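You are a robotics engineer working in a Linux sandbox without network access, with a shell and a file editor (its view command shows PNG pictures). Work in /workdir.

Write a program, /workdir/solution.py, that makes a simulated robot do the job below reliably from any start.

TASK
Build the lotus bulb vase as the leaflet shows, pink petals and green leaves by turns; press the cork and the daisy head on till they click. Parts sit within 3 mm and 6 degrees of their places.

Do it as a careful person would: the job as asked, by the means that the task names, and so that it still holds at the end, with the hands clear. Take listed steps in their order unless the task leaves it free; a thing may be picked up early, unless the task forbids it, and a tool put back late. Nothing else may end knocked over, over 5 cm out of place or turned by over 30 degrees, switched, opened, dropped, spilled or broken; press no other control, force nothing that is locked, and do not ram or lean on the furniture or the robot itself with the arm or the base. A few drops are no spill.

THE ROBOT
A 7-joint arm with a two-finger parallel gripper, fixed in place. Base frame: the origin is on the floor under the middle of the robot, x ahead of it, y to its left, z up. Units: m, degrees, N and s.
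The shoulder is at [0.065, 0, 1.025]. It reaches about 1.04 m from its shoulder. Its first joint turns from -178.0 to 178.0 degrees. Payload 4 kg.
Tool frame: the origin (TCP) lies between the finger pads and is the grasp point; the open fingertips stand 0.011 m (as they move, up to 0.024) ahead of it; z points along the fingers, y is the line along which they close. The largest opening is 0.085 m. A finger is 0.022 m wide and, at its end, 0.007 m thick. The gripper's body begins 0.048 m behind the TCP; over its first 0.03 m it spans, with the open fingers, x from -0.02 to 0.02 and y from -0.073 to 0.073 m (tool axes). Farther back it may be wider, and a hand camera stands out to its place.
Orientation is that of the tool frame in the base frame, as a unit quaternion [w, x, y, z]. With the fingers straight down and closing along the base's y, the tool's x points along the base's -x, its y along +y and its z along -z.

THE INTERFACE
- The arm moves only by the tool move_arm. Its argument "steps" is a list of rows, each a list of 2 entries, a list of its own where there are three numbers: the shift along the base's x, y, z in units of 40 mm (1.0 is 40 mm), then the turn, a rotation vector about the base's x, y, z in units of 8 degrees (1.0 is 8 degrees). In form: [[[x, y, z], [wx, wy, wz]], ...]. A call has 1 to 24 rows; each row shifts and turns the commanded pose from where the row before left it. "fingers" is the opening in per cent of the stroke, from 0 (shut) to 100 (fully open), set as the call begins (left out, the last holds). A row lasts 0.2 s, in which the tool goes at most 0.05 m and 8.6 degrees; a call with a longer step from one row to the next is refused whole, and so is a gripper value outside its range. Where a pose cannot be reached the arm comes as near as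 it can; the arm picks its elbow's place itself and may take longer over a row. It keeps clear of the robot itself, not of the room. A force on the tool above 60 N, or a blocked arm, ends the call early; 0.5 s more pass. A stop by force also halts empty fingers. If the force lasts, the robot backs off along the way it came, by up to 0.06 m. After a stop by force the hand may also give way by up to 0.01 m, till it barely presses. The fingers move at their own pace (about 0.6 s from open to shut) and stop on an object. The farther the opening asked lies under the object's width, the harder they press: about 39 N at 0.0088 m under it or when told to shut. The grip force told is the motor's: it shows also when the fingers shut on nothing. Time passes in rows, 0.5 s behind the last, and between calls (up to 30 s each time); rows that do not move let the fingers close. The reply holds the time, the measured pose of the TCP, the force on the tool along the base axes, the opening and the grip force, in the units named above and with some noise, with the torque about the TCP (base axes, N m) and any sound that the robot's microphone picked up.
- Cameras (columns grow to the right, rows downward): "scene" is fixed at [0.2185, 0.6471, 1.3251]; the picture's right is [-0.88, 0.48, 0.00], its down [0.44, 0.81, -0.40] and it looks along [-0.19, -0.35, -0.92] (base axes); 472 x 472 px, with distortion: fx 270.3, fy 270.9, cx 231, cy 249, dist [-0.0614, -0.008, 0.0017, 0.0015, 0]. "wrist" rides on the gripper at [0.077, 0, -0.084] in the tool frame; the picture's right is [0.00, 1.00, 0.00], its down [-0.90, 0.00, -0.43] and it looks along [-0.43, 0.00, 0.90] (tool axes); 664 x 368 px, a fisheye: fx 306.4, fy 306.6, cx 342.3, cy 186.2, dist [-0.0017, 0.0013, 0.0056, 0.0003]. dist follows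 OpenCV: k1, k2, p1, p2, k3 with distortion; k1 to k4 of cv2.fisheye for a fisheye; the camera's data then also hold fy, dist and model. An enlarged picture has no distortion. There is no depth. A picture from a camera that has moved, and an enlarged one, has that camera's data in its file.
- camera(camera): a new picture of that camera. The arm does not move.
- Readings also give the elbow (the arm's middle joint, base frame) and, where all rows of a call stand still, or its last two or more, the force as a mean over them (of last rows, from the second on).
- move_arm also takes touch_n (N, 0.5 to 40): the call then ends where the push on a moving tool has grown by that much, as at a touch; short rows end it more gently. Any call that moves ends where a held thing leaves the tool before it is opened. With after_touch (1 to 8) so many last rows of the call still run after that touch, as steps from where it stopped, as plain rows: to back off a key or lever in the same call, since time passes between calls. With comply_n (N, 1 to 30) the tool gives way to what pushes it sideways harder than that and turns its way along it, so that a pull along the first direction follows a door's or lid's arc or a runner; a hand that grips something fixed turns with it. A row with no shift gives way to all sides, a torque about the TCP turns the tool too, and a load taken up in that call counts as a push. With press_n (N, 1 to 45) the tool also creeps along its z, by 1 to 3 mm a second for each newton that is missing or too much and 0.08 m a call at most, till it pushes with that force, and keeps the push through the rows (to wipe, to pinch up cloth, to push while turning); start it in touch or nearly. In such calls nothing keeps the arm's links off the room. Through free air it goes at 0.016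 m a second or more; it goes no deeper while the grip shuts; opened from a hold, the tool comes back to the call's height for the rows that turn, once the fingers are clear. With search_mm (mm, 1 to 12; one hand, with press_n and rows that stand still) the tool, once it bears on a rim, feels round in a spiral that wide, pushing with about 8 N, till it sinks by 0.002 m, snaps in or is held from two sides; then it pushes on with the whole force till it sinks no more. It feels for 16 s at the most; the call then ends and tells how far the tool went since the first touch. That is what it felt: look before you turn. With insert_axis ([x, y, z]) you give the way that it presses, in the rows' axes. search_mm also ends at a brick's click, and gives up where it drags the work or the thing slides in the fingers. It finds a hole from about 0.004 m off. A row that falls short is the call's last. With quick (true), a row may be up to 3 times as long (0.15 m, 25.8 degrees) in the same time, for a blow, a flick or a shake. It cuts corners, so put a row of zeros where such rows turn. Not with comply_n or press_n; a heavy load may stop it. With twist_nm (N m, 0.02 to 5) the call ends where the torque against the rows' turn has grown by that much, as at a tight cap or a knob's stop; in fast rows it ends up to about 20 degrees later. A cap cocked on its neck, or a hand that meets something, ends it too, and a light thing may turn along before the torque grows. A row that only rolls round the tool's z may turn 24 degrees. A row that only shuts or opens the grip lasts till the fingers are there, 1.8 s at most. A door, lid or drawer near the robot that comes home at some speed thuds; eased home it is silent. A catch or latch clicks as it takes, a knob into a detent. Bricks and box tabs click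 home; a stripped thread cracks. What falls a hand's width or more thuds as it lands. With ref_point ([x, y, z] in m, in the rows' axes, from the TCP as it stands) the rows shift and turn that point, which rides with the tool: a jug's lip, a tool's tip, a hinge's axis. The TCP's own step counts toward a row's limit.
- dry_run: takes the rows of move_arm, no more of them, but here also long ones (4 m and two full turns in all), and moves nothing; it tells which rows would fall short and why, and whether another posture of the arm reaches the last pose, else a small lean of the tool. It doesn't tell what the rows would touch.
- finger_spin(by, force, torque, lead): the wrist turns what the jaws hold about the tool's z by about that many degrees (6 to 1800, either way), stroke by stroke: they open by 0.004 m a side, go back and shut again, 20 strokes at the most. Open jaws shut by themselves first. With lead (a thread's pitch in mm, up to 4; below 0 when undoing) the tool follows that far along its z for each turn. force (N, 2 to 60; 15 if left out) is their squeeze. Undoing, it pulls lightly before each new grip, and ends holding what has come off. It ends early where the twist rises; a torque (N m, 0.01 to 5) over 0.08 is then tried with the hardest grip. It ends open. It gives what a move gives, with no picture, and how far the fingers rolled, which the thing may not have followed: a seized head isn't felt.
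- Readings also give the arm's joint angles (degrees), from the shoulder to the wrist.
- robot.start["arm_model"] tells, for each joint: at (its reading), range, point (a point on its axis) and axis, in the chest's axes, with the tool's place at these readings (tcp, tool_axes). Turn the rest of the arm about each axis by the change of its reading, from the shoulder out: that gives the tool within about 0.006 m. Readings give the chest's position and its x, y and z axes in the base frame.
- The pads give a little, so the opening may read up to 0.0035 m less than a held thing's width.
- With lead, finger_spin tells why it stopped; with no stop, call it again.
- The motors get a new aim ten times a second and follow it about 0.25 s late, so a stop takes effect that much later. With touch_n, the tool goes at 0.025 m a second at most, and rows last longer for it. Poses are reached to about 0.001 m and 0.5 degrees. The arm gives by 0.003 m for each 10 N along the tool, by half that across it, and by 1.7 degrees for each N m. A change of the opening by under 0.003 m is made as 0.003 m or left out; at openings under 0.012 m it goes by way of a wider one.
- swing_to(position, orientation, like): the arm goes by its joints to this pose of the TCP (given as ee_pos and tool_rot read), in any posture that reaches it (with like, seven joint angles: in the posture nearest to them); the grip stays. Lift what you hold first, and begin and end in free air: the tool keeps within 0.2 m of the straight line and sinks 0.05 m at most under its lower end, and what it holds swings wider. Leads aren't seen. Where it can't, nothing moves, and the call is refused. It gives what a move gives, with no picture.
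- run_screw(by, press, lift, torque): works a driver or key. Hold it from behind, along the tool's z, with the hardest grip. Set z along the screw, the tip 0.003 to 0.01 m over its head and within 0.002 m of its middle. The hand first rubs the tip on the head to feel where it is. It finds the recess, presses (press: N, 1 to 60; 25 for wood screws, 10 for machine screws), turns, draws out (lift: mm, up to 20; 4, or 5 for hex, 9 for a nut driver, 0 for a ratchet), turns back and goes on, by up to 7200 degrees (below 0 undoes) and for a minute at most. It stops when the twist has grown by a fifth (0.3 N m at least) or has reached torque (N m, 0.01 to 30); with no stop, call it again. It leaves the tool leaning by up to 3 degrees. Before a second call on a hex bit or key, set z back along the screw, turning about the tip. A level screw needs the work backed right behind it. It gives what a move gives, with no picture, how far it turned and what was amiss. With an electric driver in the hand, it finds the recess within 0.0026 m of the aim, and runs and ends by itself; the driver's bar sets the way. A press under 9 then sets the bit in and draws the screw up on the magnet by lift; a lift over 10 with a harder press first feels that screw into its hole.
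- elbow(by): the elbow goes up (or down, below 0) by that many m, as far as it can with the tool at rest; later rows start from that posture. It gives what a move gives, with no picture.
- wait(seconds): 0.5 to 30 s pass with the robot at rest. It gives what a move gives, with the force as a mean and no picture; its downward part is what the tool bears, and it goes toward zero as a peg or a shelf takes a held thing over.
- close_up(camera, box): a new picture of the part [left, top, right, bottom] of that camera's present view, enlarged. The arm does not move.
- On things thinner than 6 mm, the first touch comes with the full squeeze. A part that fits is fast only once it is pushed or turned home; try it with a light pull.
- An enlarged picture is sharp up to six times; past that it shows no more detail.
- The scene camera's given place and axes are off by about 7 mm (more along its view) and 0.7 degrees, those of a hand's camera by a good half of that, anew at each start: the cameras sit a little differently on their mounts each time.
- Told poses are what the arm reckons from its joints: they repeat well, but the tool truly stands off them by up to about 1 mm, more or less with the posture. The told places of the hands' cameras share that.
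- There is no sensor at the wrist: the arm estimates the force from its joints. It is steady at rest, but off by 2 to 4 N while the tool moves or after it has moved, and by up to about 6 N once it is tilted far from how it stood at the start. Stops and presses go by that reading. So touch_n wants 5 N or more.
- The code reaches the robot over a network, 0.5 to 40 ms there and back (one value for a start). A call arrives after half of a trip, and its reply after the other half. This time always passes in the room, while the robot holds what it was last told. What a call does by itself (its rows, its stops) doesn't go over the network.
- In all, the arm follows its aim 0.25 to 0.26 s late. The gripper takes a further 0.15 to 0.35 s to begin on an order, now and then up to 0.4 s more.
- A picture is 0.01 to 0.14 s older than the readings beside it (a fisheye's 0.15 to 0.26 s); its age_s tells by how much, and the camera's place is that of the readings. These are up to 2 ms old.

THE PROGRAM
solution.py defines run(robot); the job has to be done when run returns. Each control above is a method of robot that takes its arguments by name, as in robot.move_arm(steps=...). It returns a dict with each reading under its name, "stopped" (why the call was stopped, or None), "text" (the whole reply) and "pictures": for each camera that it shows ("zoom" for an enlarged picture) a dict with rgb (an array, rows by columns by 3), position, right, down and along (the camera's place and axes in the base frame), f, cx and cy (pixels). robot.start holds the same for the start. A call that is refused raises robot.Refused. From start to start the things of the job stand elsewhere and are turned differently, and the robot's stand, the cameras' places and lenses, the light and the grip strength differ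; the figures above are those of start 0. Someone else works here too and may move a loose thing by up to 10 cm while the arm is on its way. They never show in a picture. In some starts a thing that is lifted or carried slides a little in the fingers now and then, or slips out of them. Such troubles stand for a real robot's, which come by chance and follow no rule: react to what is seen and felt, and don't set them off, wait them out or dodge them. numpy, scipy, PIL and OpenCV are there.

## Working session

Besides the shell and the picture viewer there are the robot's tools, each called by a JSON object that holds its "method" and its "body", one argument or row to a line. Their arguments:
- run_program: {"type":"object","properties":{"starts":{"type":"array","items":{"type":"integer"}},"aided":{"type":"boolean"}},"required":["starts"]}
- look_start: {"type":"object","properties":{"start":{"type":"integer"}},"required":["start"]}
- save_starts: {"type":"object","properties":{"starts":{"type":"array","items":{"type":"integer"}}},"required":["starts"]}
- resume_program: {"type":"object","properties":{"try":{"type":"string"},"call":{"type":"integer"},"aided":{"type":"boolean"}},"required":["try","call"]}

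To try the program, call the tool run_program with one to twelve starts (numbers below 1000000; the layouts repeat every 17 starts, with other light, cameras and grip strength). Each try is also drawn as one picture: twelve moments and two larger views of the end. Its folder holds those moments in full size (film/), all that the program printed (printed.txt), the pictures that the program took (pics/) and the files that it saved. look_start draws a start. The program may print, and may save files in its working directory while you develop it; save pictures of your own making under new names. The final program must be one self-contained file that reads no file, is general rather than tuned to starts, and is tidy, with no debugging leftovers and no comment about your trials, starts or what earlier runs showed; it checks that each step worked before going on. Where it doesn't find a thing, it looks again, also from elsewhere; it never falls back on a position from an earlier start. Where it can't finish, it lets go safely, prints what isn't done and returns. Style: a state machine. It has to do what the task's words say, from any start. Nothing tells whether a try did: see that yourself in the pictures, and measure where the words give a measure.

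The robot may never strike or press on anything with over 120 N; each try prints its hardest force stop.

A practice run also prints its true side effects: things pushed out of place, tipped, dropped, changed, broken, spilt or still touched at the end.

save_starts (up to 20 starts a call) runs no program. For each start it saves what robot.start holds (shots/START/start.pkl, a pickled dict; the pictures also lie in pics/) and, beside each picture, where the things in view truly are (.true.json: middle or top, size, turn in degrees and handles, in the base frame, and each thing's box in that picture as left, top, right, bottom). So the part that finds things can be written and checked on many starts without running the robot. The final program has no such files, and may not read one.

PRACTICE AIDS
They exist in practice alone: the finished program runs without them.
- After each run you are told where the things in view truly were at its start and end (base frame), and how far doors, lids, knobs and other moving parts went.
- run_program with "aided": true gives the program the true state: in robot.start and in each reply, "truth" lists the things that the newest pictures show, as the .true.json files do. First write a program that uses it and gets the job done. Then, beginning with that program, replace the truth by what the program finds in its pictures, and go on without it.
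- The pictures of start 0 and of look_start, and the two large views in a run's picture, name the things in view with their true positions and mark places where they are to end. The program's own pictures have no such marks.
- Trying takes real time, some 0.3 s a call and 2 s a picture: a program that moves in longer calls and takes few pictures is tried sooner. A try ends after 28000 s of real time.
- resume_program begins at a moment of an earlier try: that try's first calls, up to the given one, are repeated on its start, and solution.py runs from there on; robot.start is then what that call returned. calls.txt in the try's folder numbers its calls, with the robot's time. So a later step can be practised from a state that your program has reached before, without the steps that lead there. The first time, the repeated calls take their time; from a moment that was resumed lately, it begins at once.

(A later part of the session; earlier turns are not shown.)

{"method": "run_program", "body": {
  "starts": [155,156,157,158,159,160,161,162,163,164]
}}

```text
start 155: the program ran to its end; ended at 1678 s after 798 calls; force stops 0; side effects: none; picture: runs/072_start155/film.png
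truly, at the start (base frame, m): slotted lotus disc middle [0.451, 0.411, 0.774], turned -43.0 degrees; pink craft stick petal middle [0.179, 0.602, 0.812], turned 51.0 degrees; green craft stick leaf middle [0.255, 0.54, 0.801], turned 51.0 degrees; pink craft stick petal middle [0.268, 0.633, 0.812], turned 51.0 degrees; green craft stick leaf middle [0.216, 0.572, 0.801], turned 51.0 degrees; pink craft stick petal middle [0.296, 0.508, 0.812], turned 51.0 degrees; green craft stick leaf middle [0.228, 0.665, 0.801], turned 51.0 degrees; pink craft stick petal middle [0.346, 0.57, 0.812], turned 51.0 degrees; green craft stick leaf middle [0.306, 0.602, 0.801], turned 51.0 degrees; large pearl ring middle [0.532, 0.261, 0.779], turned -49.0 degrees; dabbed bulb middle [0.762, 0.429, 0.786], turned 136.0 degrees; small pearl ring middle [0.578, 0.208, 0.778], turned -49.0 degrees; flower stem middle [0.672, 0.283, 0.807], turned -49.0 degrees; cork middle [0.601, 0.101, 0.779], turned 177.0 degrees; daisy head middle [0.429, 0.237, 0.771], turned -7.0 degrees; trimmings board middle [0.609, 0.241, 0.77], turned -49.0 degrees
truly, at the end (base frame, m): slotted lotus disc middle [0.451, 0.411, 0.774], turned -43.0 degrees; pink craft stick petal middle [0.179, 0.602, 0.812], turned 51.0 degrees; green craft stick leaf middle [0.255, 0.54, 0.801], turned 51.0 degrees; pink craft stick petal middle [0.268, 0.633, 0.812], turned 51.0 degrees; green craft stick leaf middle [0.216, 0.572, 0.801], turned 51.0 degrees; pink craft stick petal middle [0.296, 0.508, 0.812], turned 51.0 degrees; green craft stick leaf middle [0.228, 0.665, 0.801], turned 51.0 degrees; pink craft stick petal middle [0.346, 0.57, 0.812], turned 51.0 degrees; green craft stick leaf middle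 [0.306, 0.602, 0.801], turned 51.0 degrees; large pearl ring middle [0.45, 0.41, 0.784], turned -51.0 degrees; dabbed bulb middle [0.451, 0.411, 0.833], turned 162.0 degrees; small pearl ring middle [0.482, 0.378, 0.787], turned -99.0 degrees; flower stem middle [0.672, 0.283, 0.807], turned -49.0 degrees; cork middle [0.601, 0.101, 0.779], turned 177.0 degrees; daisy head middle [0.429, 0.237, 0.771], turned -7.0 degrees; trimmings board middle [0.609, 0.241, 0.77], turned -49.0 degrees
truly, parts that move: tweezers arm turns from 0 (shut) to 4 (open) degrees: -0 at the start, -0 to -0 on the way, -0 at the end
Not done: small ring, cork, petal, petal, petal, petal, leaf, leaf, leaf, leaf, stem, daisy.
calls 798 shots 213 cpu 347

start 156: the program ran to its end; ended at 1975 s after 979 calls; force stops 0; side effects: none; picture: runs/072_start156/film.png
truly, at the start (base frame, m): slotted lotus disc middle [0.547, 0.317, 0.774], turned -41.0 degrees; pink craft stick petal middle [0.273, 0.476, 0.812], turned 41.0 degrees; green craft stick leaf middle [0.337, 0.402, 0.801], turned 41.0 degrees; pink craft stick petal middle [0.366, 0.491, 0.812], turned 41.0 degrees; green craft stick leaf middle [0.305, 0.44, 0.801], turned 41.0 degrees; pink craft stick petal middle [0.371, 0.363, 0.812], turned 41.0 degrees; green craft stick leaf middle [0.332, 0.53, 0.801], turned 41.0 degrees; pink craft stick petal middle [0.432, 0.415, 0.812], turned 41.0 degrees; green craft stick leaf middle [0.398, 0.455, 0.801], turned 41.0 degrees; large pearl ring middle [0.587, 0.11, 0.779], turned -46.0 degrees; dabbed bulb middle [0.688, 0.251, 0.823], turned -145.0 degrees; small pearl ring middle [0.636, 0.06, 0.778], turned -46.0 degrees; flower stem middle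 [0.725, 0.14, 0.807], turned -46.0 degrees; cork middle [0.646, -0.047, 0.779], turned -32.0 degrees; daisy head middle [0.747, 0.016, 0.779], turned -40.0 degrees; petal board middle [0.351, 0.447, 0.769], turned -49.0 degrees
truly, at the end (base frame, m): slotted lotus disc middle [0.547, 0.317, 0.774], turned -40.0 degrees; pink craft stick petal middle [0.595, 0.276, 0.807], turned 50.0 degrees; green craft stick leaf middle [0.552, 0.259, 0.797], turned -175.0 degrees; pink craft stick petal middle [0.499, 0.358, 0.807], turned 50.0 degrees; green craft stick leaf middle [0.489, 0.312, 0.797], turned 95.0 degrees; pink craft stick petal middle [0.506, 0.269, 0.807], turned -40.0 degrees; green craft stick leaf middle [0.542, 0.375, 0.797], turned 5.0 degrees; pink craft stick petal middle [0.588, 0.365, 0.807], turned -40.0 degrees; green craft stick leaf middle [0.605, 0.322, 0.797], turned 95.0 degrees; dabbed bulb middle [0.547, 0.317, 0.833], turned -131.0 degrees; small pearl ring middle [0.547, 0.317, 0.858], turned -23.0 degrees; flower stem middle [0.547, 0.317, 0.921], turned -22.0 degrees; cork middle [0.547, 0.317, 0.889], turned 10.0 degrees; daisy head middle [0.547, 0.317, 0.963], turned 35.0 degrees; petal board middle [0.351, 0.449, 0.769], turned -48.0 degrees; trimmings board middle [0.665, 0.095, 0.77], turned -46.0 degrees
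The vase is built.
calls 979 shots 194 cpu 368

start 157: the program ran to its end; ended at 2423 s after 1074 calls; force stops 0; side effects: lotus bloom on the floor; picture: runs/072_start157/film.png
truly, at the start (base frame, m): slotted lotus disc middle [0.42, 0.47, 0.774], turned -47.0 degrees; pink craft stick petal middle [0.155, 0.682, 0.812], turned 34.0 degrees; green craft stick leaf middle [0.21, 0.601, 0.801], turned 34.0 degrees; pink craft stick petal middle [0.25, 0.686, 0.812], turned 34.0 degrees; green craft stick leaf middle [0.182, 0.642, 0.801], turned 34.0 degrees; pink craft stick petal middle [0.239, 0.558, 0.812], turned 34.0 degrees; green craft stick leaf middle [0.22, 0.729, 0.801], turned 34.0 degrees; green craft stick leaf middle [0.277, 0.646, 0.801], turned 34.0 degrees; large pearl ring middle [0.479, 0.307, 0.779], turned -48.0 degrees; dabbed bulb middle [0.56, 0.374, 0.825], turned -48.0 degrees; small pearl ring middle [0.526, 0.255, 0.778], turned -48.0 degrees; flower stem middle [0.618, 0.332, 0.807], turned -48.0 degrees; cork middle [0.553, 0.141, 0.779], turned -14.0 degrees; daisy head middle [0.718, 0.334, 0.771], turned -32.0 degrees; petal board middle [0.229, 0.644, 0.769], turned -56.0 degrees
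truly, at the end (base frame, m): 
Not done: daisy.
calls 1074 shots 277 cpu 766

start 158: the program ran to its end; ended at 1665 s after 886 calls; force stops 0; side effects: none; picture: runs/072_start158/film.png
truly, at the start (base frame, m): slotted lotus disc middle [0.506, 0.338, 0.774], turned -49.0 degrees; pink craft stick petal middle [0.206, 0.471, 0.812], turned 51.0 degrees; green craft stick leaf middle [0.282, 0.41, 0.801], turned 51.0 degrees; pink craft stick petal middle [0.295, 0.502, 0.812], turned 51.0 degrees; green craft stick leaf middle [0.243, 0.441, 0.801], turned 51.0 degrees; pink craft stick petal middle [0.323, 0.377, 0.812], turned 51.0 degrees; green craft stick leaf middle [0.255, 0.535, 0.801], turned 51.0 degrees; pink craft stick petal middle [0.373, 0.44, 0.812], turned 51.0 degrees; green craft stick leaf middle [0.332, 0.472, 0.801], turned 51.0 degrees; large pearl ring middle [0.524, 0.121, 0.779], turned -46.0 degrees; dabbed bulb middle [0.602, 0.191, 0.825], turned -46.0 degrees; small pearl ring middle [0.572, 0.071, 0.778], turned -46.0 degrees; flower stem middle [0.662, 0.151, 0.807], turned -46.0 degrees; cork middle [0.584, -0.013, 0.779], turned -67.0 degrees; daisy head middle [0.65, 0.049, 0.779], turned -46.0 degrees; trimmings board middle [0.601, 0.106, 0.77], turned -46.0 degrees
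truly, at the end (base frame, m): slotted lotus disc middle [0.506, 0.338, 0.774], turned -49.0 degrees; pink craft stick petal middle [0.553, 0.38, 0.807], turned -49.0 degrees; green craft stick leaf middle [0.501, 0.28, 0.797], turned -4.0 degrees; pink craft stick petal middle [0.465, 0.386, 0.807], turned 41.0 degrees; green craft stick leaf middle [0.51, 0.396, 0.797], turned -4.0 degrees; pink craft stick petal middle [0.458, 0.297, 0.807], turned -49.0 degrees; green craft stick leaf middle [0.564, 0.334, 0.797], turned 86.0 degrees; pink craft stick petal middle [0.546, 0.29, 0.807], turned 41.0 degrees; green craft stick leaf middle [0.447, 0.343, 0.797], turned -94.0 degrees; large pearl ring middle [0.506, 0.338, 0.784], turned -28.0 degrees; dabbed bulb middle [0.506, 0.338, 0.833], turned -27.0 degrees; small pearl ring middle [0.506, 0.338, 0.857], turned -43.0 degrees; flower stem middle [0.506, 0.338, 0.921], turned -13.0 degrees; cork middle [0.506, 0.338, 0.889], turned -147.0 degrees; daisy head middle [0.506, 0.338, 0.963], turned -19.0 degrees; lotus leaflet middle [0.622, 0.532, 0.893], turned -41.0 degrees
truly, parts that move: tweezers arm turns from 0 (shut) to 4 (open) degrees: -0 at the start, -0 to -0 on the way, -0 at the end; turntable plate turns from 0 (shut) to 360 (open) degrees: -0 at the start, -0 to -0 on the way, -0 at the end
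The vase is built.
calls 886 shots 183 cpu 286

start 159: the program ran to its end; ended at 1305 s after 687 calls; force stops 0; side effects: none; picture: runs/072_start159/film.png
truly, at the start (base frame, m): slotted lotus disc middle [0.461, 0.296, 0.774], turned -49.0 degrees; pink craft stick petal middle [0.193, 0.478, 0.812], turned 55.0 degrees; pink craft stick petal middle [0.316, 0.393, 0.812], turned 55.0 degrees; green craft stick leaf middle [0.237, 0.545, 0.801], turned 55.0 degrees; pink craft stick petal middle [0.362, 0.458, 0.812], turned 55.0 degrees; large pearl ring middle [0.527, 0.141, 0.779], turned -46.0 degrees; dabbed bulb middle [0.607, 0.21, 0.825], turned -46.0 degrees; small pearl ring middle [0.575, 0.09, 0.778], turned -46.0 degrees; flower stem middle [0.666, 0.17, 0.807], turned -46.0 degrees; cork middle [0.761, 0.136, 0.779], turned 72.0 degrees; daisy head middle [0.73, 0.198, 0.775], turned -53.0 degrees; trimmings board middle [0.604, 0.125, 0.77], turned -46.0 degrees
truly, at the end (base frame, m): slotted lotus disc middle [0.461, 0.296, 0.774], turned -49.0 degrees; pink craft stick petal middle [0.413, 0.254, 0.807], turned 131.0 degrees; green craft stick leaf middle [0.465, 0.354, 0.797], turned -4.0 degrees; pink craft stick petal middle [0.419, 0.343, 0.807], turned 41.0 degrees; green craft stick leaf middle [0.519, 0.292, 0.797], turned 86.0 degrees; pink craft stick petal middle [0.502, 0.248, 0.807], turned 41.0 degrees; green craft stick leaf middle [0.402, 0.3, 0.797], turned 86.0 degrees; pink craft stick petal middle [0.508, 0.338, 0.807], turned -49.0 degrees; green craft stick leaf middle [0.456, 0.238, 0.797], turned -4.0 degrees; large pearl ring middle [0.461, 0.296, 0.784], turned -72.0 degrees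; dabbed bulb middle [0.461, 0.296, 0.833], turned -31.0 degrees; small pearl ring middle [0.461, 0.296, 0.857], turned -2.0 degrees; flower stem middle [0.461, 0.295, 0.921], turned -28.0 degrees; cork middle [0.461, 0.296, 0.889], turned 118.0 degrees; daisy head middle [0.461, 0.296, 0.963], turned -25.0 degrees; lotus leaflet middle [0.635, 0.53, 0.893], turned -44.0 degrees
truly, parts that move: tweezers arm turns from 0 (shut) to 4 (open) degrees: -0 at the start, -0 to -0 on the way, -0 at the end; turntable plate turns from 0 (shut) to 360 (open) degrees: -0 at the start, -0 to -0 on the way, -0 at the end
The vase is built.
calls 687 shots 147 cpu 243

start 160: the program ran to its end; ended at 1297 s after 724 calls; force stops 0; side effects: none; picture: runs/072_start160/film.png
truly, at the start (base frame, m): slotted lotus disc middle [0.592, 0.353, 0.774], turned -142.0 degrees; pink craft stick petal middle [0.307, 0.535, 0.812], turned 48.0 degrees; green craft stick leaf middle [0.379, 0.469, 0.801], turned 48.0 degrees; pink craft stick petal middle [0.397, 0.561, 0.812], turned 48.0 degrees; green craft stick leaf middle [0.342, 0.503, 0.801], turned 48.0 degrees; pink craft stick petal middle [0.418, 0.434, 0.812], turned 48.0 degrees; green craft stick leaf middle [0.359, 0.596, 0.801], turned 48.0 degrees; pink craft stick petal middle [0.471, 0.494, 0.812], turned 48.0 degrees; green craft stick leaf middle [0.433, 0.529, 0.801], turned 48.0 degrees; large pearl ring middle [0.636, 0.163, 0.779], turned -45.0 degrees; dabbed bulb middle [0.83, 0.325, 0.786], turned -49.0 degrees; cork middle [0.703, -0.022, 0.779], turned -143.0 degrees; daisy head middle [0.576, 0.113, 0.779], turned 94.0 degrees
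truly, at the end (base frame, m): slotted lotus disc middle [0.592, 0.353, 0.774], turned -142.0 degrees; pink craft stick petal middle [0.641, 0.392, 0.807], turned -52.0 degrees; green craft stick leaf middle [0.65, 0.346, 0.797], turned -97.0 degrees; pink craft stick petal middle [0.553, 0.402, 0.807], turned 38.0 degrees; green craft stick leaf middle [0.584, 0.295, 0.797], turned 173.0 degrees; pink craft stick petal middle [0.63, 0.303, 0.807], turned 38.0 degrees; green craft stick leaf middle [0.599, 0.411, 0.797], turned 173.0 degrees; pink craft stick petal middle [0.542, 0.314, 0.808], turned -52.0 degrees; green craft stick leaf middle [0.534, 0.361, 0.797], turned -97.0 degrees; large pearl ring middle [0.592, 0.353, 0.784], turned -46.0 degrees; dabbed bulb middle [0.592, 0.352, 0.833], turned 118.0 degrees; small pearl ring middle [0.592, 0.352, 0.857], turned -64.0 degrees; flower stem middle [0.592, 0.353, 0.921], turned -39.0 degrees; cork middle [0.592, 0.352, 0.889], turned -106.0 degrees; daisy head middle [0.592, 0.353, 0.963], turned 129.0 degrees; petal board middle [0.388, 0.516, 0.769], turned -42.0 degrees
The vase is built.
calls 724 shots 148 cpu 201

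start 161: the program ran to its end; ended at 1735 s after 967 calls; force stops 0; side effects: none; picture: runs/072_start161/film.png
truly, at the start (base frame, m): slotted lotus disc middle [0.431, 0.393, 0.774], turned -44.0 degrees; pink craft stick petal middle [0.197, 0.572, 0.812], turned 43.0 degrees; green craft stick leaf middle [0.263, 0.499, 0.801], turned 43.0 degrees; pink craft stick petal middle [0.289, 0.589, 0.812], turned 43.0 degrees; green craft stick leaf middle [0.229, 0.536, 0.801], turned 43.0 degrees; pink craft stick petal middle [0.298, 0.461, 0.812], turned 43.0 degrees; pink craft stick petal middle [0.357, 0.515, 0.812], turned 43.0 degrees; green craft stick leaf middle [0.322, 0.554, 0.801], turned 43.0 degrees; large pearl ring middle [0.489, 0.228, 0.779], turned -45.0 degrees; dabbed bulb middle [0.74, 0.368, 0.787], turned -18.0 degrees; small pearl ring middle [0.539, 0.179, 0.778], turned -45.0 degrees; flower stem middle [0.628, 0.26, 0.807], turned -45.0 degrees; cork middle [0.719, 0.179, 0.772], turned -6.0 degrees; daisy head middle [0.437, 0.168, 0.779], turned 61.0 degrees; petal board middle [0.276, 0.545, 0.769], turned -47.0 degrees
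truly, at the end (base frame, m): slotted lotus disc middle [0.431, 0.393, 0.774], turned -44.0 degrees; pink craft stick petal middle [0.388, 0.347, 0.807], turned -44.0 degrees; green craft stick leaf middle [0.433, 0.334, 0.797], turned 1.0 degrees; pink craft stick petal middle [0.475, 0.438, 0.807], turned -44.0 degrees; green craft stick leaf middle [0.49, 0.394, 0.797], turned 91.0 degrees; pink craft stick petal middle [0.477, 0.349, 0.807], turned 46.0 degrees; green craft stick leaf middle [0.43, 0.451, 0.797], turned 1.0 degrees; pink craft stick petal middle [0.386, 0.436, 0.807], turned 46.0 degrees; green craft stick leaf middle [0.373, 0.392, 0.797], turned 91.0 degrees; dabbed bulb middle [0.432, 0.393, 0.833], turned -61.0 degrees; small pearl ring middle [0.432, 0.393, 0.857], turned -10.0 degrees; flower stem middle [0.431, 0.392, 0.921], turned -10.0 degrees; cork middle [0.432, 0.393, 0.889], turned 158.0 degrees; daisy head middle [0.43, 0.392, 0.963], turned 80.0 degrees; trimmings board middle [0.568, 0.214, 0.77], turned -45.0 degrees; petal board middle [0.277, 0.546, 0.769], turned -47.0 degrees
truly, parts that move: tweezers arm turns from 0 (shut) to 4 (open) degrees: -0 at the start, -0 to -0 on the way, -0 at the end
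The vase is built.
calls 967 shots 148 cpu 190

start 162: the program ran to its end; ended at 1510 s after 810 calls; force stops 0; side effects: none; picture: runs/072_start162/film.png
truly, at the start (base frame, m): slotted lotus disc middle [0.369, 0.34, 0.774], turned -40.0 degrees; pink craft stick petal middle [0.068, 0.515, 0.812], turned 52.0 degrees; green craft stick leaf middle [0.146, 0.455, 0.801], turned 52.0 degrees; pink craft stick petal middle [0.157, 0.547, 0.812], turned 52.0 degrees; green craft stick leaf middle [0.106, 0.486, 0.801], turned 52.0 degrees; pink craft stick petal middle [0.186, 0.423, 0.812], turned 52.0 degrees; green craft stick leaf middle [0.116, 0.58, 0.801], turned 52.0 degrees; pink craft stick petal middle [0.236, 0.486, 0.812], turned 52.0 degrees; green craft stick leaf middle [0.195, 0.518, 0.801], turned 52.0 degrees; large pearl ring middle [0.417, 0.161, 0.779], turned -45.0 degrees; dabbed bulb middle [0.495, 0.232, 0.825], turned -45.0 degrees; small pearl ring middle [0.467, 0.112, 0.778], turned -45.0 degrees; flower stem middle [0.555, 0.193, 0.807], turned -45.0 degrees; cork middle [0.508, 0.01, 0.779], turned -39.0 degrees; daisy head middle [0.545, 0.09, 0.779], turned -45.0 degrees; trimmings board middle [0.495, 0.147, 0.77], turned -45.0 degrees
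truly, at the end (base frame, m): slotted lotus disc middle [0.369, 0.34, 0.774], turned -40.0 degrees; pink craft stick petal middle [0.417, 0.299, 0.807], turned 50.0 degrees; green craft stick leaf middle [0.363, 0.398, 0.797], turned 5.0 degrees; pink craft stick petal middle [0.321, 0.38, 0.807], turned 50.0 degrees; green craft stick leaf middle [0.311, 0.334, 0.797], turned 95.0 degrees; pink craft stick petal middle [0.329, 0.291, 0.807], turned -40.0 degrees; green craft stick leaf middle [0.427, 0.346, 0.797], turned -85.0 degrees; pink craft stick petal middle [0.41, 0.388, 0.807], turned -40.0 degrees; green craft stick leaf middle [0.374, 0.282, 0.797], turned 5.0 degrees; dabbed bulb middle [0.369, 0.34, 0.833], turned -31.0 degrees; small pearl ring middle [0.369, 0.34, 0.857], turned -31.0 degrees; flower stem middle [0.369, 0.34, 0.921], turned -17.0 degrees; cork middle [0.369, 0.34, 0.889], turned -63.0 degrees; daisy head middle [0.37, 0.341, 0.964], turned -11.0 degrees; lotus leaflet middle [0.476, 0.617, 0.893], turned -41.0 degrees; trimmings board middle [0.495, 0.147, 0.77], turned -45.0 degrees
truly, parts that move: tweezers arm turns from 0 (shut) to 4 (open) degrees: -0 at the start, -0 to -0 on the way, -0 at the end; turntable plate turns from 0 (shut) to 360 (open) degrees: -0 at the start, -0 to -0 on the way, -0 at the end
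The vase is built.
calls 810 shots 156 cpu 223

start 163: the program ran to its end; ended at 1150 s after 700 calls; force stops 0; side effects: none; picture: runs/072_start163/film.png
truly, at the start (base frame, m): slotted lotus disc middle [0.413, 0.372, 0.774], turned -132.0 degrees; pink craft stick petal middle [0.131, 0.561, 0.812], turned 53.0 degrees; green craft stick leaf middle [0.209, 0.502, 0.801], turned 53.0 degrees; pink craft stick petal middle [0.219, 0.594, 0.812], turned 53.0 degrees; green craft stick leaf middle [0.169, 0.532, 0.801], turned 53.0 degrees; pink craft stick petal middle [0.25, 0.47, 0.812], turned 53.0 degrees; green craft stick leaf middle [0.178, 0.626, 0.801], turned 53.0 degrees; pink craft stick petal middle [0.299, 0.534, 0.812], turned 53.0 degrees; green craft stick leaf middle [0.257, 0.565, 0.801], turned 53.0 degrees; large pearl ring middle [0.46, 0.198, 0.779], turned -45.0 degrees; dabbed bulb middle [0.537, 0.269, 0.825], turned -45.0 degrees; small pearl ring middle [0.509, 0.149, 0.778], turned -45.0 degrees; flower stem middle [0.597, 0.23, 0.807], turned -45.0 degrees; cork middle [0.648, 0.284, 0.772], turned 153.0 degrees; daisy head middle [0.53, 0.026, 0.779], turned 57.0 degrees; trimmings board middle [0.537, 0.184, 0.77], turned -45.0 degrees
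truly, at the end (base frame, m): slotted lotus disc middle [0.413, 0.372, 0.774], turned -132.0 degrees; pink craft stick petal middle [0.456, 0.418, 0.807], turned -42.0 degrees; green craft stick leaf middle [0.209, 0.501, 0.801], turned 53.0 degrees; pink craft stick petal middle [0.219, 0.594, 0.812], turned 53.0 degrees; green craft stick leaf middle [0.169, 0.532, 0.801], turned 53.0 degrees; pink craft stick petal middle [0.46, 0.329, 0.807], turned 48.0 degrees; green craft stick leaf middle [0.178, 0.626, 0.801], turned 53.0 degrees; pink craft stick petal middle [0.299, 0.534, 0.812], turned 53.0 degrees; green craft stick leaf middle [0.258, 0.565, 0.801], turned 53.0 degrees; large pearl ring middle [0.413, 0.371, 0.784], turned -5.0 degrees; dabbed bulb middle [0.413, 0.371, 0.833], turned -35.0 degrees; small pearl ring middle [0.413, 0.372, 0.857], turned 50.0 degrees; flower stem middle [0.597, 0.23, 0.807], turned -45.0 degrees; cork middle [0.413, 0.371, 0.889], turned -153.0 degrees; daisy head middle [0.53, 0.026, 0.779], turned 57.0 degrees; trimmings board middle [0.537, 0.184, 0.77], turned -45.0 degrees
truly, parts that move: turntable plate turns from 0 (shut) to 360 (open) degrees: -0 at the start, -0 to -0 on the way, -0 at the end
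Not done: petal, petal, leaf, leaf, leaf, leaf, stem, daisy.
calls 700 shots 186 cpu 134

start 164: the program ran to its end; ended at 2158 s after 1137 calls; force stops 1, the hardest at 60 N; side effects: none; picture: runs/072_start164/film.png
truly, at the start (base frame, m): slotted lotus disc middle [0.491, 0.338, 0.774], turned -47.0 degrees; pink craft stick petal middle [0.219, 0.482, 0.812], turned 44.0 degrees; green craft stick leaf middle [0.288, 0.412, 0.801], turned 44.0 degrees; pink craft stick petal middle [0.311, 0.502, 0.812], turned 44.0 degrees; green craft stick leaf middle [0.253, 0.448, 0.801], turned 44.0 degrees; pink craft stick petal middle [0.324, 0.374, 0.812], turned 44.0 degrees; green craft stick leaf middle [0.275, 0.539, 0.801], turned 44.0 degrees; pink craft stick petal middle [0.381, 0.43, 0.812], turned 44.0 degrees; green craft stick leaf middle [0.345, 0.467, 0.801], turned 44.0 degrees; large pearl ring middle [0.523, 0.121, 0.779], turned -45.0 degrees; dabbed bulb middle [0.602, 0.191, 0.825], turned -45.0 degrees; small pearl ring middle [0.572, 0.071, 0.778], turned -45.0 degrees; flower stem middle [0.661, 0.152, 0.807], turned -45.0 degrees; cork middle [0.673, 0.051, 0.779], turned -107.0 degrees; daisy head middle [0.701, 0.203, 0.771], turned -134.0 degrees; trimmings board middle [0.601, 0.106, 0.77], turned -45.0 degrees
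truly, at the end (base frame, m): slotted lotus disc middle [0.491, 0.338, 0.774], turned -47.0 degrees; pink craft stick petal middle [0.537, 0.381, 0.807], turned -47.0 degrees; green craft stick leaf middle [0.489, 0.28, 0.797], turned -2.0 degrees; pink craft stick petal middle [0.448, 0.384, 0.807], turned 43.0 degrees; green craft stick leaf middle [0.493, 0.396, 0.797], turned -2.0 degrees; pink craft stick petal middle [0.534, 0.292, 0.807], turned 43.0 degrees; green craft stick leaf middle [0.55, 0.336, 0.797], turned -92.0 degrees; pink craft stick petal middle [0.445, 0.295, 0.807], turned -47.0 degrees; green craft stick leaf middle [0.433, 0.34, 0.797], turned 88.0 degrees; large pearl ring middle [0.49, 0.338, 0.784], turned -25.0 degrees; dabbed bulb middle [0.491, 0.338, 0.833], turned -32.0 degrees; small pearl ring middle [0.491, 0.338, 0.857], turned -37.0 degrees; flower stem middle [0.492, 0.339, 0.921], turned -31.0 degrees; cork middle [0.491, 0.338, 0.889], turned 26.0 degrees; daisy head middle [0.492, 0.339, 0.963], turned -107.0 degrees; petal board middle [0.299, 0.463, 0.769], turned -46.0 degrees
The vase is built.
calls 1137 shots 219 cpu 324
```

```bash
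cd /workdir; python3 story.py 072_start155 072_start157 072_start163 072_start164 072_start161| grep -E "==|DROP|!|st" | cut -c1-1500
```

```text
== 072_start155
small ring #130: p0/0>bulb DROP [496 362 905] st-NO 0.27/0.15 [449 417 852] t40 st-NO 0.38/0.38 [475 376 784] t10 st-NO 0.34/0.07 [375 175 763] t60 st-NO 0.38/0.08 [-54 436 761] t59 st-NO 0.45/0.16 [433 -2 765] t59 st-NO 0.43/0.12 [369 42 755] t66 st-NO 0.41/0.14 [341 216 773] t56 st-NO 0.39/0.12 [524 29 758] t51 st-NO 0.37/0.19 [494 34 769] t60 st-NO 0.46/0.23 [726 -136 769] t62 st-NO 0.40/0.10 [430 -69 755] t64 st-NO 0.41/0.10 [460 -91 756] t62 st-NO 0.41/0.06 [112 428 754] t60 st-NO 0.41/0.06 [112 428 754] t60 st-NO 0.39/0.11 [539 -133 757] t62 st-NO 0.42/0.14 [621 -221 761] t53 !435 small ring is nowhere to b; st-NO 0.27/0.22 [451 411 857] t3 st-NO 0.27/0.63 [450 412 792] t1 st-NO 0.38/0.10 [359 178 772] t59 st 0.62/0.38 [455 350 754 ] t42 st 0.67/0.53 [452 346 748] t59
small ring #512: !512 no way to move the small r; DRAG !512 no way to drag the small r; st 0.68/0.60 [453 347 748] t58
small ring #526: !526 no way to move the small r; DRAG !526 no way to drag the small r; st 0.66/0.52 [453 347 747] t59
small ring #540: !540 no way to move the small r; DRAG !540 no way to drag the small r; st-NO 0.44/0.53 [453 347 748 ] t58 st-NO 0.42/0.16 [200 344 765] t60 st-NO 0.46/0.09 [404 -48 754] t20 st-NO 0.39/0.14 [448 1 766] t58 st-NO 0.38/0.08 [346 168 766] t60 st-NO 0.45/0.13 [34 504 757] t64 st-NO 0.45/0.13 [34 504 757] t64 st-NO 0.45/0.13 [34 504 757] t64 st-NO 0.39/0.22 [-81 431 773 ] t47 st-NO 0.39/0.22 [-81 431 773 ] t47 !768 small ring is nowhere to b; st 0.70/0.55 [450 346 746 ] t61
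small ring #782: !782 no way to move the small r; DRAG !782 no way to drag the small r; st 0.62/0.49 [451 346 747] t60
small ring #795: !795 no way to move the small r; GIVE_UP
== 072_start157
large ring #46: p0/0>disc DROP [423 472 813] !62 SLIP; st 0.82/0.49 [419 470 784 ] t1
stem #464: p0/0>cork
daisy #496: p10/10>stem DROP [413 441 992] !512 SLIP; st-NO 0.33/0.26 [360 481 772 ] t149 st-NO 0.40/0.22 [418 421 779] t148 st-NO 0.32/0.13 [472 468 788] t151 st-NO 0.38/0.18 [418 420 776] t167 st-NO 0.38/0.19 [367 474 784 ] t150 !698 daisy is nowhere to be see; st-NO 0.34/0.71 [416 418 769 ] t163 st-NO 0.38/0.19 [418 419 780] t155 st-NO 0.27/0.37 [450 503 770] t165 st-NO 0.37/0.18 [418 418 782] t152 st-NO 0.36/0.20 [368 469 776] t151 !884 daisy is nowhere to be see; st-NO 0.39/0.23 [418 418 791] t152 st-NO 0.40/0.20 [418 420 780] t150 st-NO 0.34/0.16 [364 473 797 ] t134 st-NO 0.36/0.27 [458 503 772] t164 st-NO 0.37/0.21 [419 419 781] t148 !1071 daisy is nowhere to be see; GIVE_UP
== 072_start163
bulb #78: st 0.85/0.58 [536 269 824] t0
petal #317: !442 is nowhere to be seen; !569 is nowhere to be seen; !697 is nowhere to be seen; GIVE_UP
== 072_start164
cork #136: p0/0>bulb DROP [673 51 879] st 0.84/0.82 [649 61 779] t90 st 0.84/0.68 [649 61 780] t90
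cork #171: conf-NO !175 is not where it was; st 0.86/0.79 [649 61 780] t90
leaf #477: p5/5>disc DROP [275 539 872] st 1.00/1.00 [328 471 777] t90 st 1.01/0.98 [328 471 777] t90
leaf #514: p78/12>trimmings !526 did not come along; st 1.10/0.81 [316 475 778] t91
leaf #539: p78/12>trimmings !551 SLIP; st 1.16/0.84 [332 419 777] t92
leaf #563: p65/25>petal !572 fingers missed the leaf; st 1.10/0.66 [329 420 778] t92
leaf #585: p65/25>petal !597 SLIP; st 1.11/0.62 [307 396 777] t92 st 1.13/0.81 [308 396 778] t91
leaf #619: !619 no way to move the leaf; DRAG st 0.99/0.96 [305 394 778] t90
leaf #641: p65/25>petal !655 fingers missed the leaf; st 1.02/0.89 [307 399 778] t91
leaf #669: p115/25>trimmings !688 SLIP; st 1.02/0.76 [364 421 775 ] t90 st 0.98/0.72 [364 420 774] t90
leaf #712: !712 no way to move the leaf; DRAG st 0.86/0.48 [376 462 778] t89
leaf #733: p78/12>trimmings !763 has turned in the fingers; st 1.02/0.89 [265 479 778] t91
leaf #786: p65/25>petal !795 fingers missed the leaf; st 1.01/0.76 [264 476 777] t91
leaf #808: p65/25>petal !820 did not come along; st 1.01/0.94 [265 479 777] t91
leaf #833: p65/25>petal !843 fingers missed the leaf; st 1.01/0.92 [266 478 778 ] t90
leaf #856: p115/25>trimmings !867 SLIP; st 1.00/0.62 [305 498 778 ] t89 st 1.02/0.92 [305 497 777] t90
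leaf #889: p65/25>petal !907 SLIP; st 1.17/0.82 [282 465 778] t91 st 1.09/0.88 [282 465 777] t92
leaf #931: p65/25>petal !943 SLIP; st 1.02/0.78 [453 420 766] t98 st 1.15/0.69 [454 420 765] t99
leaf #965: p130/31>trimmings !977 hand did not get where it ; st 1.15/0.82 [262 479 779 ] t91
stem #1061: p0/0>cork
daisy #1095: p0/0>stem
== 072_start161
bulb #80: p110/15>table p40/65>disc DROP [555 130 842] st 0.59/0.66 [598 124 793] t107 st 0.76/0.70 [598 125 793] t107
small ring #173: p0/0>bulb DROP [542 169 871] st-NO 0.23/0.00 [489 387 753] t50 st 0.79/0.51 [544 170 778] t2
cork #246: p50/21>bulb !359 does not go in; !458 does not go in; !549 does not go in; p50/40>bulb PRESS
stem #882: p0/0>cork
daisy #917: p0/0>stem
```

```bash
cd /workdir; grep -n -E "missing|SURVEY|LOCATE|RECOVER" runs/072_start163/log.txt | head -20; cat src/65_lookout.py; cat dev/off.py
```

```text
1:SURVEY  #0 cpu 1
8:   missing ['bulb', 'petal', 'petal', 'leaf', 'leaf']
105:LOCATE bulb #78 cpu 54
304:LOCATE petal #317 cpu 102
305:RECOVER petal #442 cpu 111 the petal is nowhere to be seen
307:LOCATE petal #445 cpu 111
308:RECOVER petal #569 cpu 122 the petal is nowhere to be seen
310:LOCATE petal #572 cpu 122
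311:RECOVER petal #697 cpu 134 the petal is nowhere to be seen


# ----------------------------------------------------------------------------------- lookout

class Match(namedtuple("Match", "merit support pose")):
    """A fitted pose, how well colours and edges agree with it roughly, and the share of its outline that is met exactly."""

    @property
    def score(self):
        return self.merit + 0.5 * self.support

    @property
    def convincing(self):
        return self.score > 0.72 and self.support > 0.37

    @property
    def certain(self):
        return self.merit > Lookout.SURE and self.support > 0.8


class Lookout:
    """Takes the camera about to find things, and keeps the scene up to date."""
    SURE, FAINT = 0.72, 0.42  # merits
    PRESENT = 0.55  # the score that is enough for a part that is expected there
    # How a part may have turned (degrees) and slid (mm along the tool's x and z) between the pads.
    SLIDES = ([(0, x, z) for x, z in sorted(product((0, 4, -4, 8, -8), (0, 4, -4, 8)), key=length)] +
              [(angle, x, z) for angle in (-7, 7, -15, 15) for x, z in ((0, 0), (0, 4), (0, -4), (4, 0), (-4, 0), (0, 8))])

    def __init__(self, planner):
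        self.planner, self.arm, self.camera, self.scene = planner, planner.arm, planner.camera, planner.scene
        self.white = None

    def perch(self, bearing):
        """A high pose of the hand that overlooks the table."""
        return frame(hand_turn(bearing, tipped(bearing + 180, 30)), self.arm.shoulder + 0.47 * heading(bearing) + 0.095 * UP)

    def overview(self, bearing):
        self.planner.travel(self.perch(bearing))
        self.arm.rest()
        return self.camera.wide()

    def view(self, points, radius, distance, slant, avoid=(), skip=()):
        points = np.reshape(points, (-1, 3))
        self.planner.travel(self.planner.viewpoint(points, distance, slant, avoid, skip))
        self.arm.rest()
        return self.camera.zoom(points.mean(0), radius)

    def find_disc(self):
        """Sweeps the table until the disc shows; returns the overview that has it."""
        heights = self.arm.shoulder[2] - np.arange(0.16, 0.34, 0.015)
        for bearing in (45, 15, 75, -15, 105):
            wide = self.overview(bearing)
            rough = spot_disc(wide, self.arm.shoulder + 0.58 * heading(bearing), 0.32, heights).pose
            if rough is None:
                continue
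            close = self.camera.zoom(origin(rough), 0.11)
            merit, pose = spot_disc(close, origin(rough), 0.13, rough[2, 3] + np.arange(-0.03, 0.031, 0.006))
            if merit > 1.3:
                pose = fit(DISC, pose, [close], (5, 5, 7.6, 0.01, 0.01, 3), reaches=(5, 3, 1.5, 1))[0]
                self.set_disc(pose)
                self.white = np.median(wide.sample(wide.project(place(pose, circle(35 * MM, 0, 5 * MM)[0]))), 0)
                return wide
        raise Setback("the disc is nowhere to be seen")

    def set_disc(self, pose):
        self.scene.disc.pose, self.scene.table = pose, pose[2, 3] - Disc.THICKNESS

    def find_fixtures(self, overviews):
        scene = self.scene
        scene.leaflet.pose = spot_leaflet(overviews, scene, self.white, self.arm.shoulder).pose
        for board, sighting in zip(scene.boards, spot_boards(overviews, scene, self.white)):
            board.pose = sighting.pose

    def calibrate(self):
        """Looks at the disc from all round, which tells where the camera sits and where the disc is.

        The farthest slot becomes the first, a petal's, since the hand has more room to lean with a petal.
        """
        disc, shots, sightings = self.scene.disc, [], []
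        for _ in range(5):
            shot = self.view(origin(disc.pose), 0.09, 0.25, 33, [shot.eye for shot in shots], (disc,))
            merit, rough = spot_disc(shot, origin(disc.pose), 0.11, disc.pose[2, 3] + np.arange(-0.012, 0.013, 0.006))
            if merit < 1.3:
                raise Setback("the disc is not where it was")
            shots.append(shot)
            sightings.append(fit(DISC, DISC.twin(rough, disc.pose), [shot], (5, 5, 6, 3, 3, 3), reaches=(4, 3, 1.5, 0.5, 0.3))[0])
        pose = self.camera.calibrate(shots, sightings)
        self.set_disc(DISC.twin(pose, yawed(azimuth(origin(pose) - self.arm.shoulder))))

    def survey(self):
        scene = self.scene
        overviews = [self.find_disc()]
        bearing = azimuth(origin(scene.disc.pose) - self.arm.shoulder)
        overviews += [self.overview(bearing + aside) for aside in (22, -25)]
        self.find_fixtures(overviews)
        self.calibrate()
        self.find_fixtures(overviews)
        sticks, trimmings = (board.pose for board in scene.boards)
        shots = [self.view(place(sticks, 0.03 * UP), 0.15, 0.36, 25)]
        shots.append(self.view(place(sticks, 0.03 * UP), 0.15, 0.36, 25, [shots[0].eye]))
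        shots += [self.view(place(trimmings, [x, y, 0.01]), 0.15, 0.36, 15)
                  for x, y in ((-0.08, -0.08), (0.08, -0.08), (0.08, 0.14), (-0.08, 0.14))]
        for board, near in zip(scene.boards, (shots[:2], shots[2:])):
            board.pose = refit_board(board, near).pose
        self.enter(shots)

    def enter(self, shots):
        """Gives the parts the best sightings in these pictures as their places, and doubtful ones as leads."""
        scene = self.scene
        sketches = [Sketch(shot, scene, self.white) for shot in shots]
        for large in (True, False):
            missing = {part.shape: part for part in scene.parts if part.pose is None and (part.shape is BULB) == large}
            found = [(merit, shape, pose) for shape, part in missing.items() for sketch in sketches
                     for merit, pose in sketch.sightings(part) if merit > self.FAINT]
            for merit, shape, pose in sorted(found, key=first, reverse=True):
                taken = any(length(shape.middle(pose) - other.shape.middle(other.pose)) < 0.012
                            for other in scene.parts if other.pose is not None)
                unplaced = [part for part in scene.parts if part.shape is shape and part.pose is None and part.last is None]
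                if unplaced and not taken:
                    unplaced[0].pose, unplaced[0].last = (pose, None) if merit > self.SURE else (None, pose)

    def search(self, part, leads):
        """Follows these leads (each a list of poses near one spot), and then looks ever farther over the table."""
        board = self.scene.boards[0 if isinstance(part.shape, Stick) else 1]
        around = part.shape.middle(leads[-1][0]) if leads else origin(board.pose)
        studied = np.zeros((0, 3))
        for lead in chain(leads, self.leads(part, around)):
            middle = part.shape.middle(lead[0])
            if (length(studied - middle) > 0.025).all():
                studied = np.r_[studied, [middle]]
                if self.study(part, lead):
                    if length(part.shape.middle(part.pose) - middle) > 0.02:
                        self.study(part, [part.pose])
                    return
        raise Lost(f"the {part.name} is nowhere to be seen")

    def leads(self, part, around):
        """Sweeps the table outwards from a point, and yields what looks somewhat like the part."""
        scene = self.scene
        grid = np.r_[around[:2], scene.table + 0.015] + 0.17 * np.array(list(product(range(-4, 5), range(-4, 5), [0])))
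        reach = length((grid - self.arm.shoulder)[:, :2])
        spots = grid[(reach > 0.28) & (reach < 0.95) & (length(grid - origin(scene.disc.pose)) < 0.55)]
        visits = sorted(product(spots, (15, 32)), key=lambda visit: length(visit[0] - around) + visit[1] / 100)
        for spot, slant in visits[:40]:
            with suppress(Setback):
                sketch = Sketch(self.view(spot, 0.14, 0.34, slant), scene, self.white)
                yield from ([pose] for merit, pose in sorted(sketch.sightings(part), key=first)[:-3:-1] if merit > self.FAINT)

    def study(self, part, guesses):
        """Looks at a spot from three sides, and fits the part there however it may lie or lean."""
        scene, shape = self.scene, part.shape
        middle, points, shots = shape.middle(guesses[0]), place(guesses[0], shape.balls[:, :3]), []
        for _ in range(3):
            with suppress(Setback):
                shots.append(self.view(points, 0.075, 0.25, 28, [shot.eye for shot in shots], (part,)))
        if len(shots) < 2:
            return False
        sketches = [Sketch(shot, scene, self.white) for shot in shots]
        guesses = guesses + [pose for sketch in sketches for _, pose in sketch.sightings(part, middle, 0.06)]
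        slack, reaches = (4, 4, 4, 8, 8, 10), (5, 4, 3, 2, 1.5, 1, 0.7)
        best = self.match(part, shots, guesses, slack, reaches=reaches)
        if not best.certain:
            others = (stick_poses(sketches, part, middle) if isinstance(shape, Stick) else
                      tumbled_poses(sketches, part, shape.middle(best.pose)))
            best = self.match(part, shots, [best.pose] + others, slack, reaches=reaches)
        if best.convincing:
            part.pose = scene.settled(shape, best.pose)
        return best.convincing

    def confirm(self, part):
        """Measures a loose part anew from close by; False if it is not there."""
        middle = part.shape.middle(part.pose)
        self.arm.rest()
        shot = self.camera.zoom(middle, part.shape.extent() + 0.015)
        slack, about = (2, 2, 0.4, 1, 1, 3), frame(origin=middle)
        best = self.match(part, [shot], [part.pose], slack, about)
        if not best.certain:
            others = [pose for _, pose in Sketch(shot, self.scene, self.white, middle).sightings(part, middle)]
            best = self.match(part, [shot], [part.pose] + others, slack, about)
        if best.convincing:
            part.pose = self.scene.settled(part.shape, best.pose)
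        return best.convincing

    def in_view(self, part):
        """The share of a part's outline that the fingers and the other things leave in view."""
        hand, eye = self.arm.pose, origin(self.arm.pose @ self.camera.mount)
        points = place(part.pose, part.shape.outline(place(inverse(part.pose), eye))[0])
        clear = self.camera.past_fingers(place(inverse(hand), points), self.arm.opening)
        return np.mean(clear & ~self.scene.screen(part)(points, eye))

    def measure(self, part, guesses, slack):
        """Fits a part from where the hand is; a stick, which may be hidden or show end-on, from its side as well."""
        pose, radius, stick = guesses[0], part.shape.extent() + 0.008, isinstance(part.shape, Stick)
        shots = [self.camera.zoom(part.shape.middle(pose), radius)] if not stick or self.in_view(part) > 0.5 else []
        if stick:
            avoid = [place(pose, 0.25 * UP)] + [shot.eye for shot in shots]
            shots.append(self.view(place(pose, part.shape.balls[:, :3]), radius, 0.25, 28, avoid, (part,)))
        return self.match(part, shots, guesses, slack)

    def measure_base(self, base, point):
        """Fits the disc by its free slots, or a board by its edges and then its slots; either may have been nudged."""
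        screen, mouths = self.scene.screen(base), self.scene.free_mouths(base)
        shot = self.camera.zoom(point, 0.07 if base is self.scene.disc else 0.11)
        best = Sighting(1.0, base.pose) if base is self.scene.disc else refit_board(base, [shot], screen)
        if mouths and len(shot.outline(Slots(mouths), best.pose, screen)[0]) >= 15:
            steps, turns = (range(-12, 13, 4), range(-20, 21, 4)) if base is self.scene.disc else ([0], ())
            best = refit(Slots(mouths), best.pose, [shot], steps, turns, (2, 2, 0.3, 0.1, 0.1, 1), (3, 2, 1, 0.5, 0.3), screen)
        return best

    def measure_held(self, part, held):
        """How a part sits in the fingers: as it was taken unless the pictures show that it slid or turned."""
        arm, start = self.arm, self.arm.aim
        box = self.camera.box(part.shape.middle(arm.pose @ held), part.shape.extent() + 0.008)
        arm.follow([shifted(start, 5 * MM * (start[:3, 1] - axis_of(start)) + 5 * MM * UP)], step=4 * MM)
        echo = self.camera.enlarge(box)
        arm.follow([start], step=4 * MM)
        shot = self.camera.enlarge(box)
        shot.echoes.append(echo.image)
        twist = np.r_[0, 0, 0, 12 * np.abs(axis_of(held))] * isinstance(part.shape, Stick)
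        best = self.match(part, [shot], [arm.pose @ held], twist + (2, 0.4, 0.15, 1, 1 if twist.any() else 3, 3), arm.pose)
        if not best.certain:
            pivot = frame(origin=(fingertip(arm.opening) - 8 * MM) * UP)
            slides = [pivot @ frame(turn([0, 1, 0], angle), [x * MM, 0, z * MM]) @ inverse(pivot) for angle, x, z in self.SLIDES]
            guesses = [held @ yawed(angle) for angle in part.shape.spins] + [slide @ held for slide in slides]
            slid = self.match(part, [shot], [arm.pose @ guess for guess in guesses], twist + (3, 0.4, 3, 1, 6, 4), arm.pose)
            best = slid if slid.score > best.score + 0.1 else best
        return best

    def match(self, part, shots, guesses, slack, about=None, reaches=(3, 2, 1, 0.5, 0.3)):
        """Fits a part to pictures, trying one guess after another until it shows well."""
        scene = self.scene
        sketches = [Sketch(shot, scene, self.white, part.shape.middle(guesses[0])) for shot in shots]
        screen, best = scene.screen(part), Match(0.0, 0.0, guesses[0])
        for guess in guesses:
            shape = scene.showing(part.shape, guess)
            pose, support = fit(shape, guess, shots, slack, about, screen, reaches)
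            merit = np.mean([sketch.merits(shape, pose, scene.table, screen=screen)[0] for sketch in sketches])
            if Match(merit, support, pose).score > best.score + 0.04:
                best = Match(merit, support, pose)
            if best.certain:
                break
        return best
# offline helpers: load saved shots as Shot objects
import sys, glob, pickle, types, time
src = ''.join(open(f).read() for f in sorted(glob.glob('/workdir/src/*.py')))
open('/workdir/tmp/sol.py', 'w').write(src); sys.path.insert(0, '/workdir/tmp')
from sol import *
import sol
np.set_printoptions(precision=2, suppress=True, linewidth=200)
class FakeCam(Camera):
    def __init__(s, mount): s.mount = mount; s.lens = None
def load(run, mount=None, which=None):
    cam = FakeCam(mount); shots = {}
    for f in sorted(glob.glob(run + '/shot*.pkl')):
        n = int(f[-7:-4])
        d = pickle.load(open(f, 'rb'))
        if d['lens']: cam.lens = d['lens']
        if which is not None and n not in which: continue
        s = Shot.__new__(Shot); s.rgb = cv2.imdecode(d['rgb'], 1); s.n = n
        s.camera = cam if mount is not None else FakeCam(d['mount']); s.camera.lens = cam.lens
        s.image = cv2.GaussianBlur(s.rgb.astype(np.float32), (0, 0), 0.9); s.size = np.array(s.rgb.shape[1::-1])
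        for k in ('fisheye', 'focal', 'centre', 'hand', 'opening'): setattr(s, k, d[k])
        s.extra = d; s.mask = None; s.echoes = []; shots[n] = s
    return shots
def draw(shot, items, im=None, col=(255, 255, 0), screen=None):
    im = shot.rgb[:, :, ::-1].copy() if im is None else im
    for shape, pose in items:
        for u in shot.project(place(pose, shot.outline(shape, pose, screen)[0])):
            cv2.circle(im, tuple(np.round(u * 16).astype(int).tolist()), 12, col, -1, cv2.LINE_AA, 4)
    return im
def mont(ims, cols, size, out='/workdir/tmp/m.png', labels=None):
    ims = [np.clip(a, 0, 255).astype(np.uint8) for a in ims]; ims = [a if a.ndim == 3 else cv2.cvtColor(a, cv2.COLOR_GRAY2BGR) for a in ims]
    ims = [cv2.resize(a, None, fx=size / max(a.shape[:2]), fy=size / max(a.shape[:2]), interpolation=cv2.INTER_AREA) for a in ims]
    H = max(a.shape[0] for a in ims); W = max(a.shape[1] for a in ims); M = np.zeros(((len(ims) + cols - 1) // cols * H, cols * W, 3), np.uint8)
    for i, a in enumerate(ims):
        if labels: cv2.putText(a, str(labels[i]), (4, 14), 0, .5, (255, 0, 255), 1)
        M[i // cols * H:i // cols * H + a.shape[0], i % cols * W:i % cols * W + a.shape[1]] = a
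    cv2.imwrite(out, M)
def scene_at(run, call):
    """Scene, white and checkpoint dict of the last checkpoint at or before a call."""
    f = [f for f in sorted(glob.glob(run + '/ck*.pkl'), key=lambda f: int(f.split('ck')[-1][:-4])) if int(f.split('ck')[-1][:-4]) <= call][-1]
    d = pickle.load(open(f, 'rb')); sc = Scene(d['table'])
    for t, v in zip([sc.disc, sc.leaflet] + sc.boards + sc.parts, d['things']): vars(t).update(v)
    return sc, d['white'], d
class _R: pass
def job_at(run, call):
    """A Job without a robot, in the state of a checkpoint."""
    r = _R(); r.start = pickle.load(open('/workdir/shots/0/start.pkl', 'rb')); job = Job(r)
    sc, white, d = scene_at(run, call)
    for t, v in zip([job.scene.disc, job.scene.leaflet] + job.scene.boards + job.scene.parts, d['things']): vars(t).update(v)
    job.scene.table = d['table']; job.camera.mount = d['mount']; job.lookout.white = white; job.arm.shoulder = d['shoulder']; job.arm.links = d['links']
    job.arm.aim = job.arm.pose = d['aim']; job.arm.joints[6] = job.arm.posture(d['aim'])[4]
    for i, s in d['seated'].items(): job.seated[job.scene.parts[i]] = next(b for b in job.free_seats(job.scene.parts[i].name) if b.seat == s)
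    return job
```

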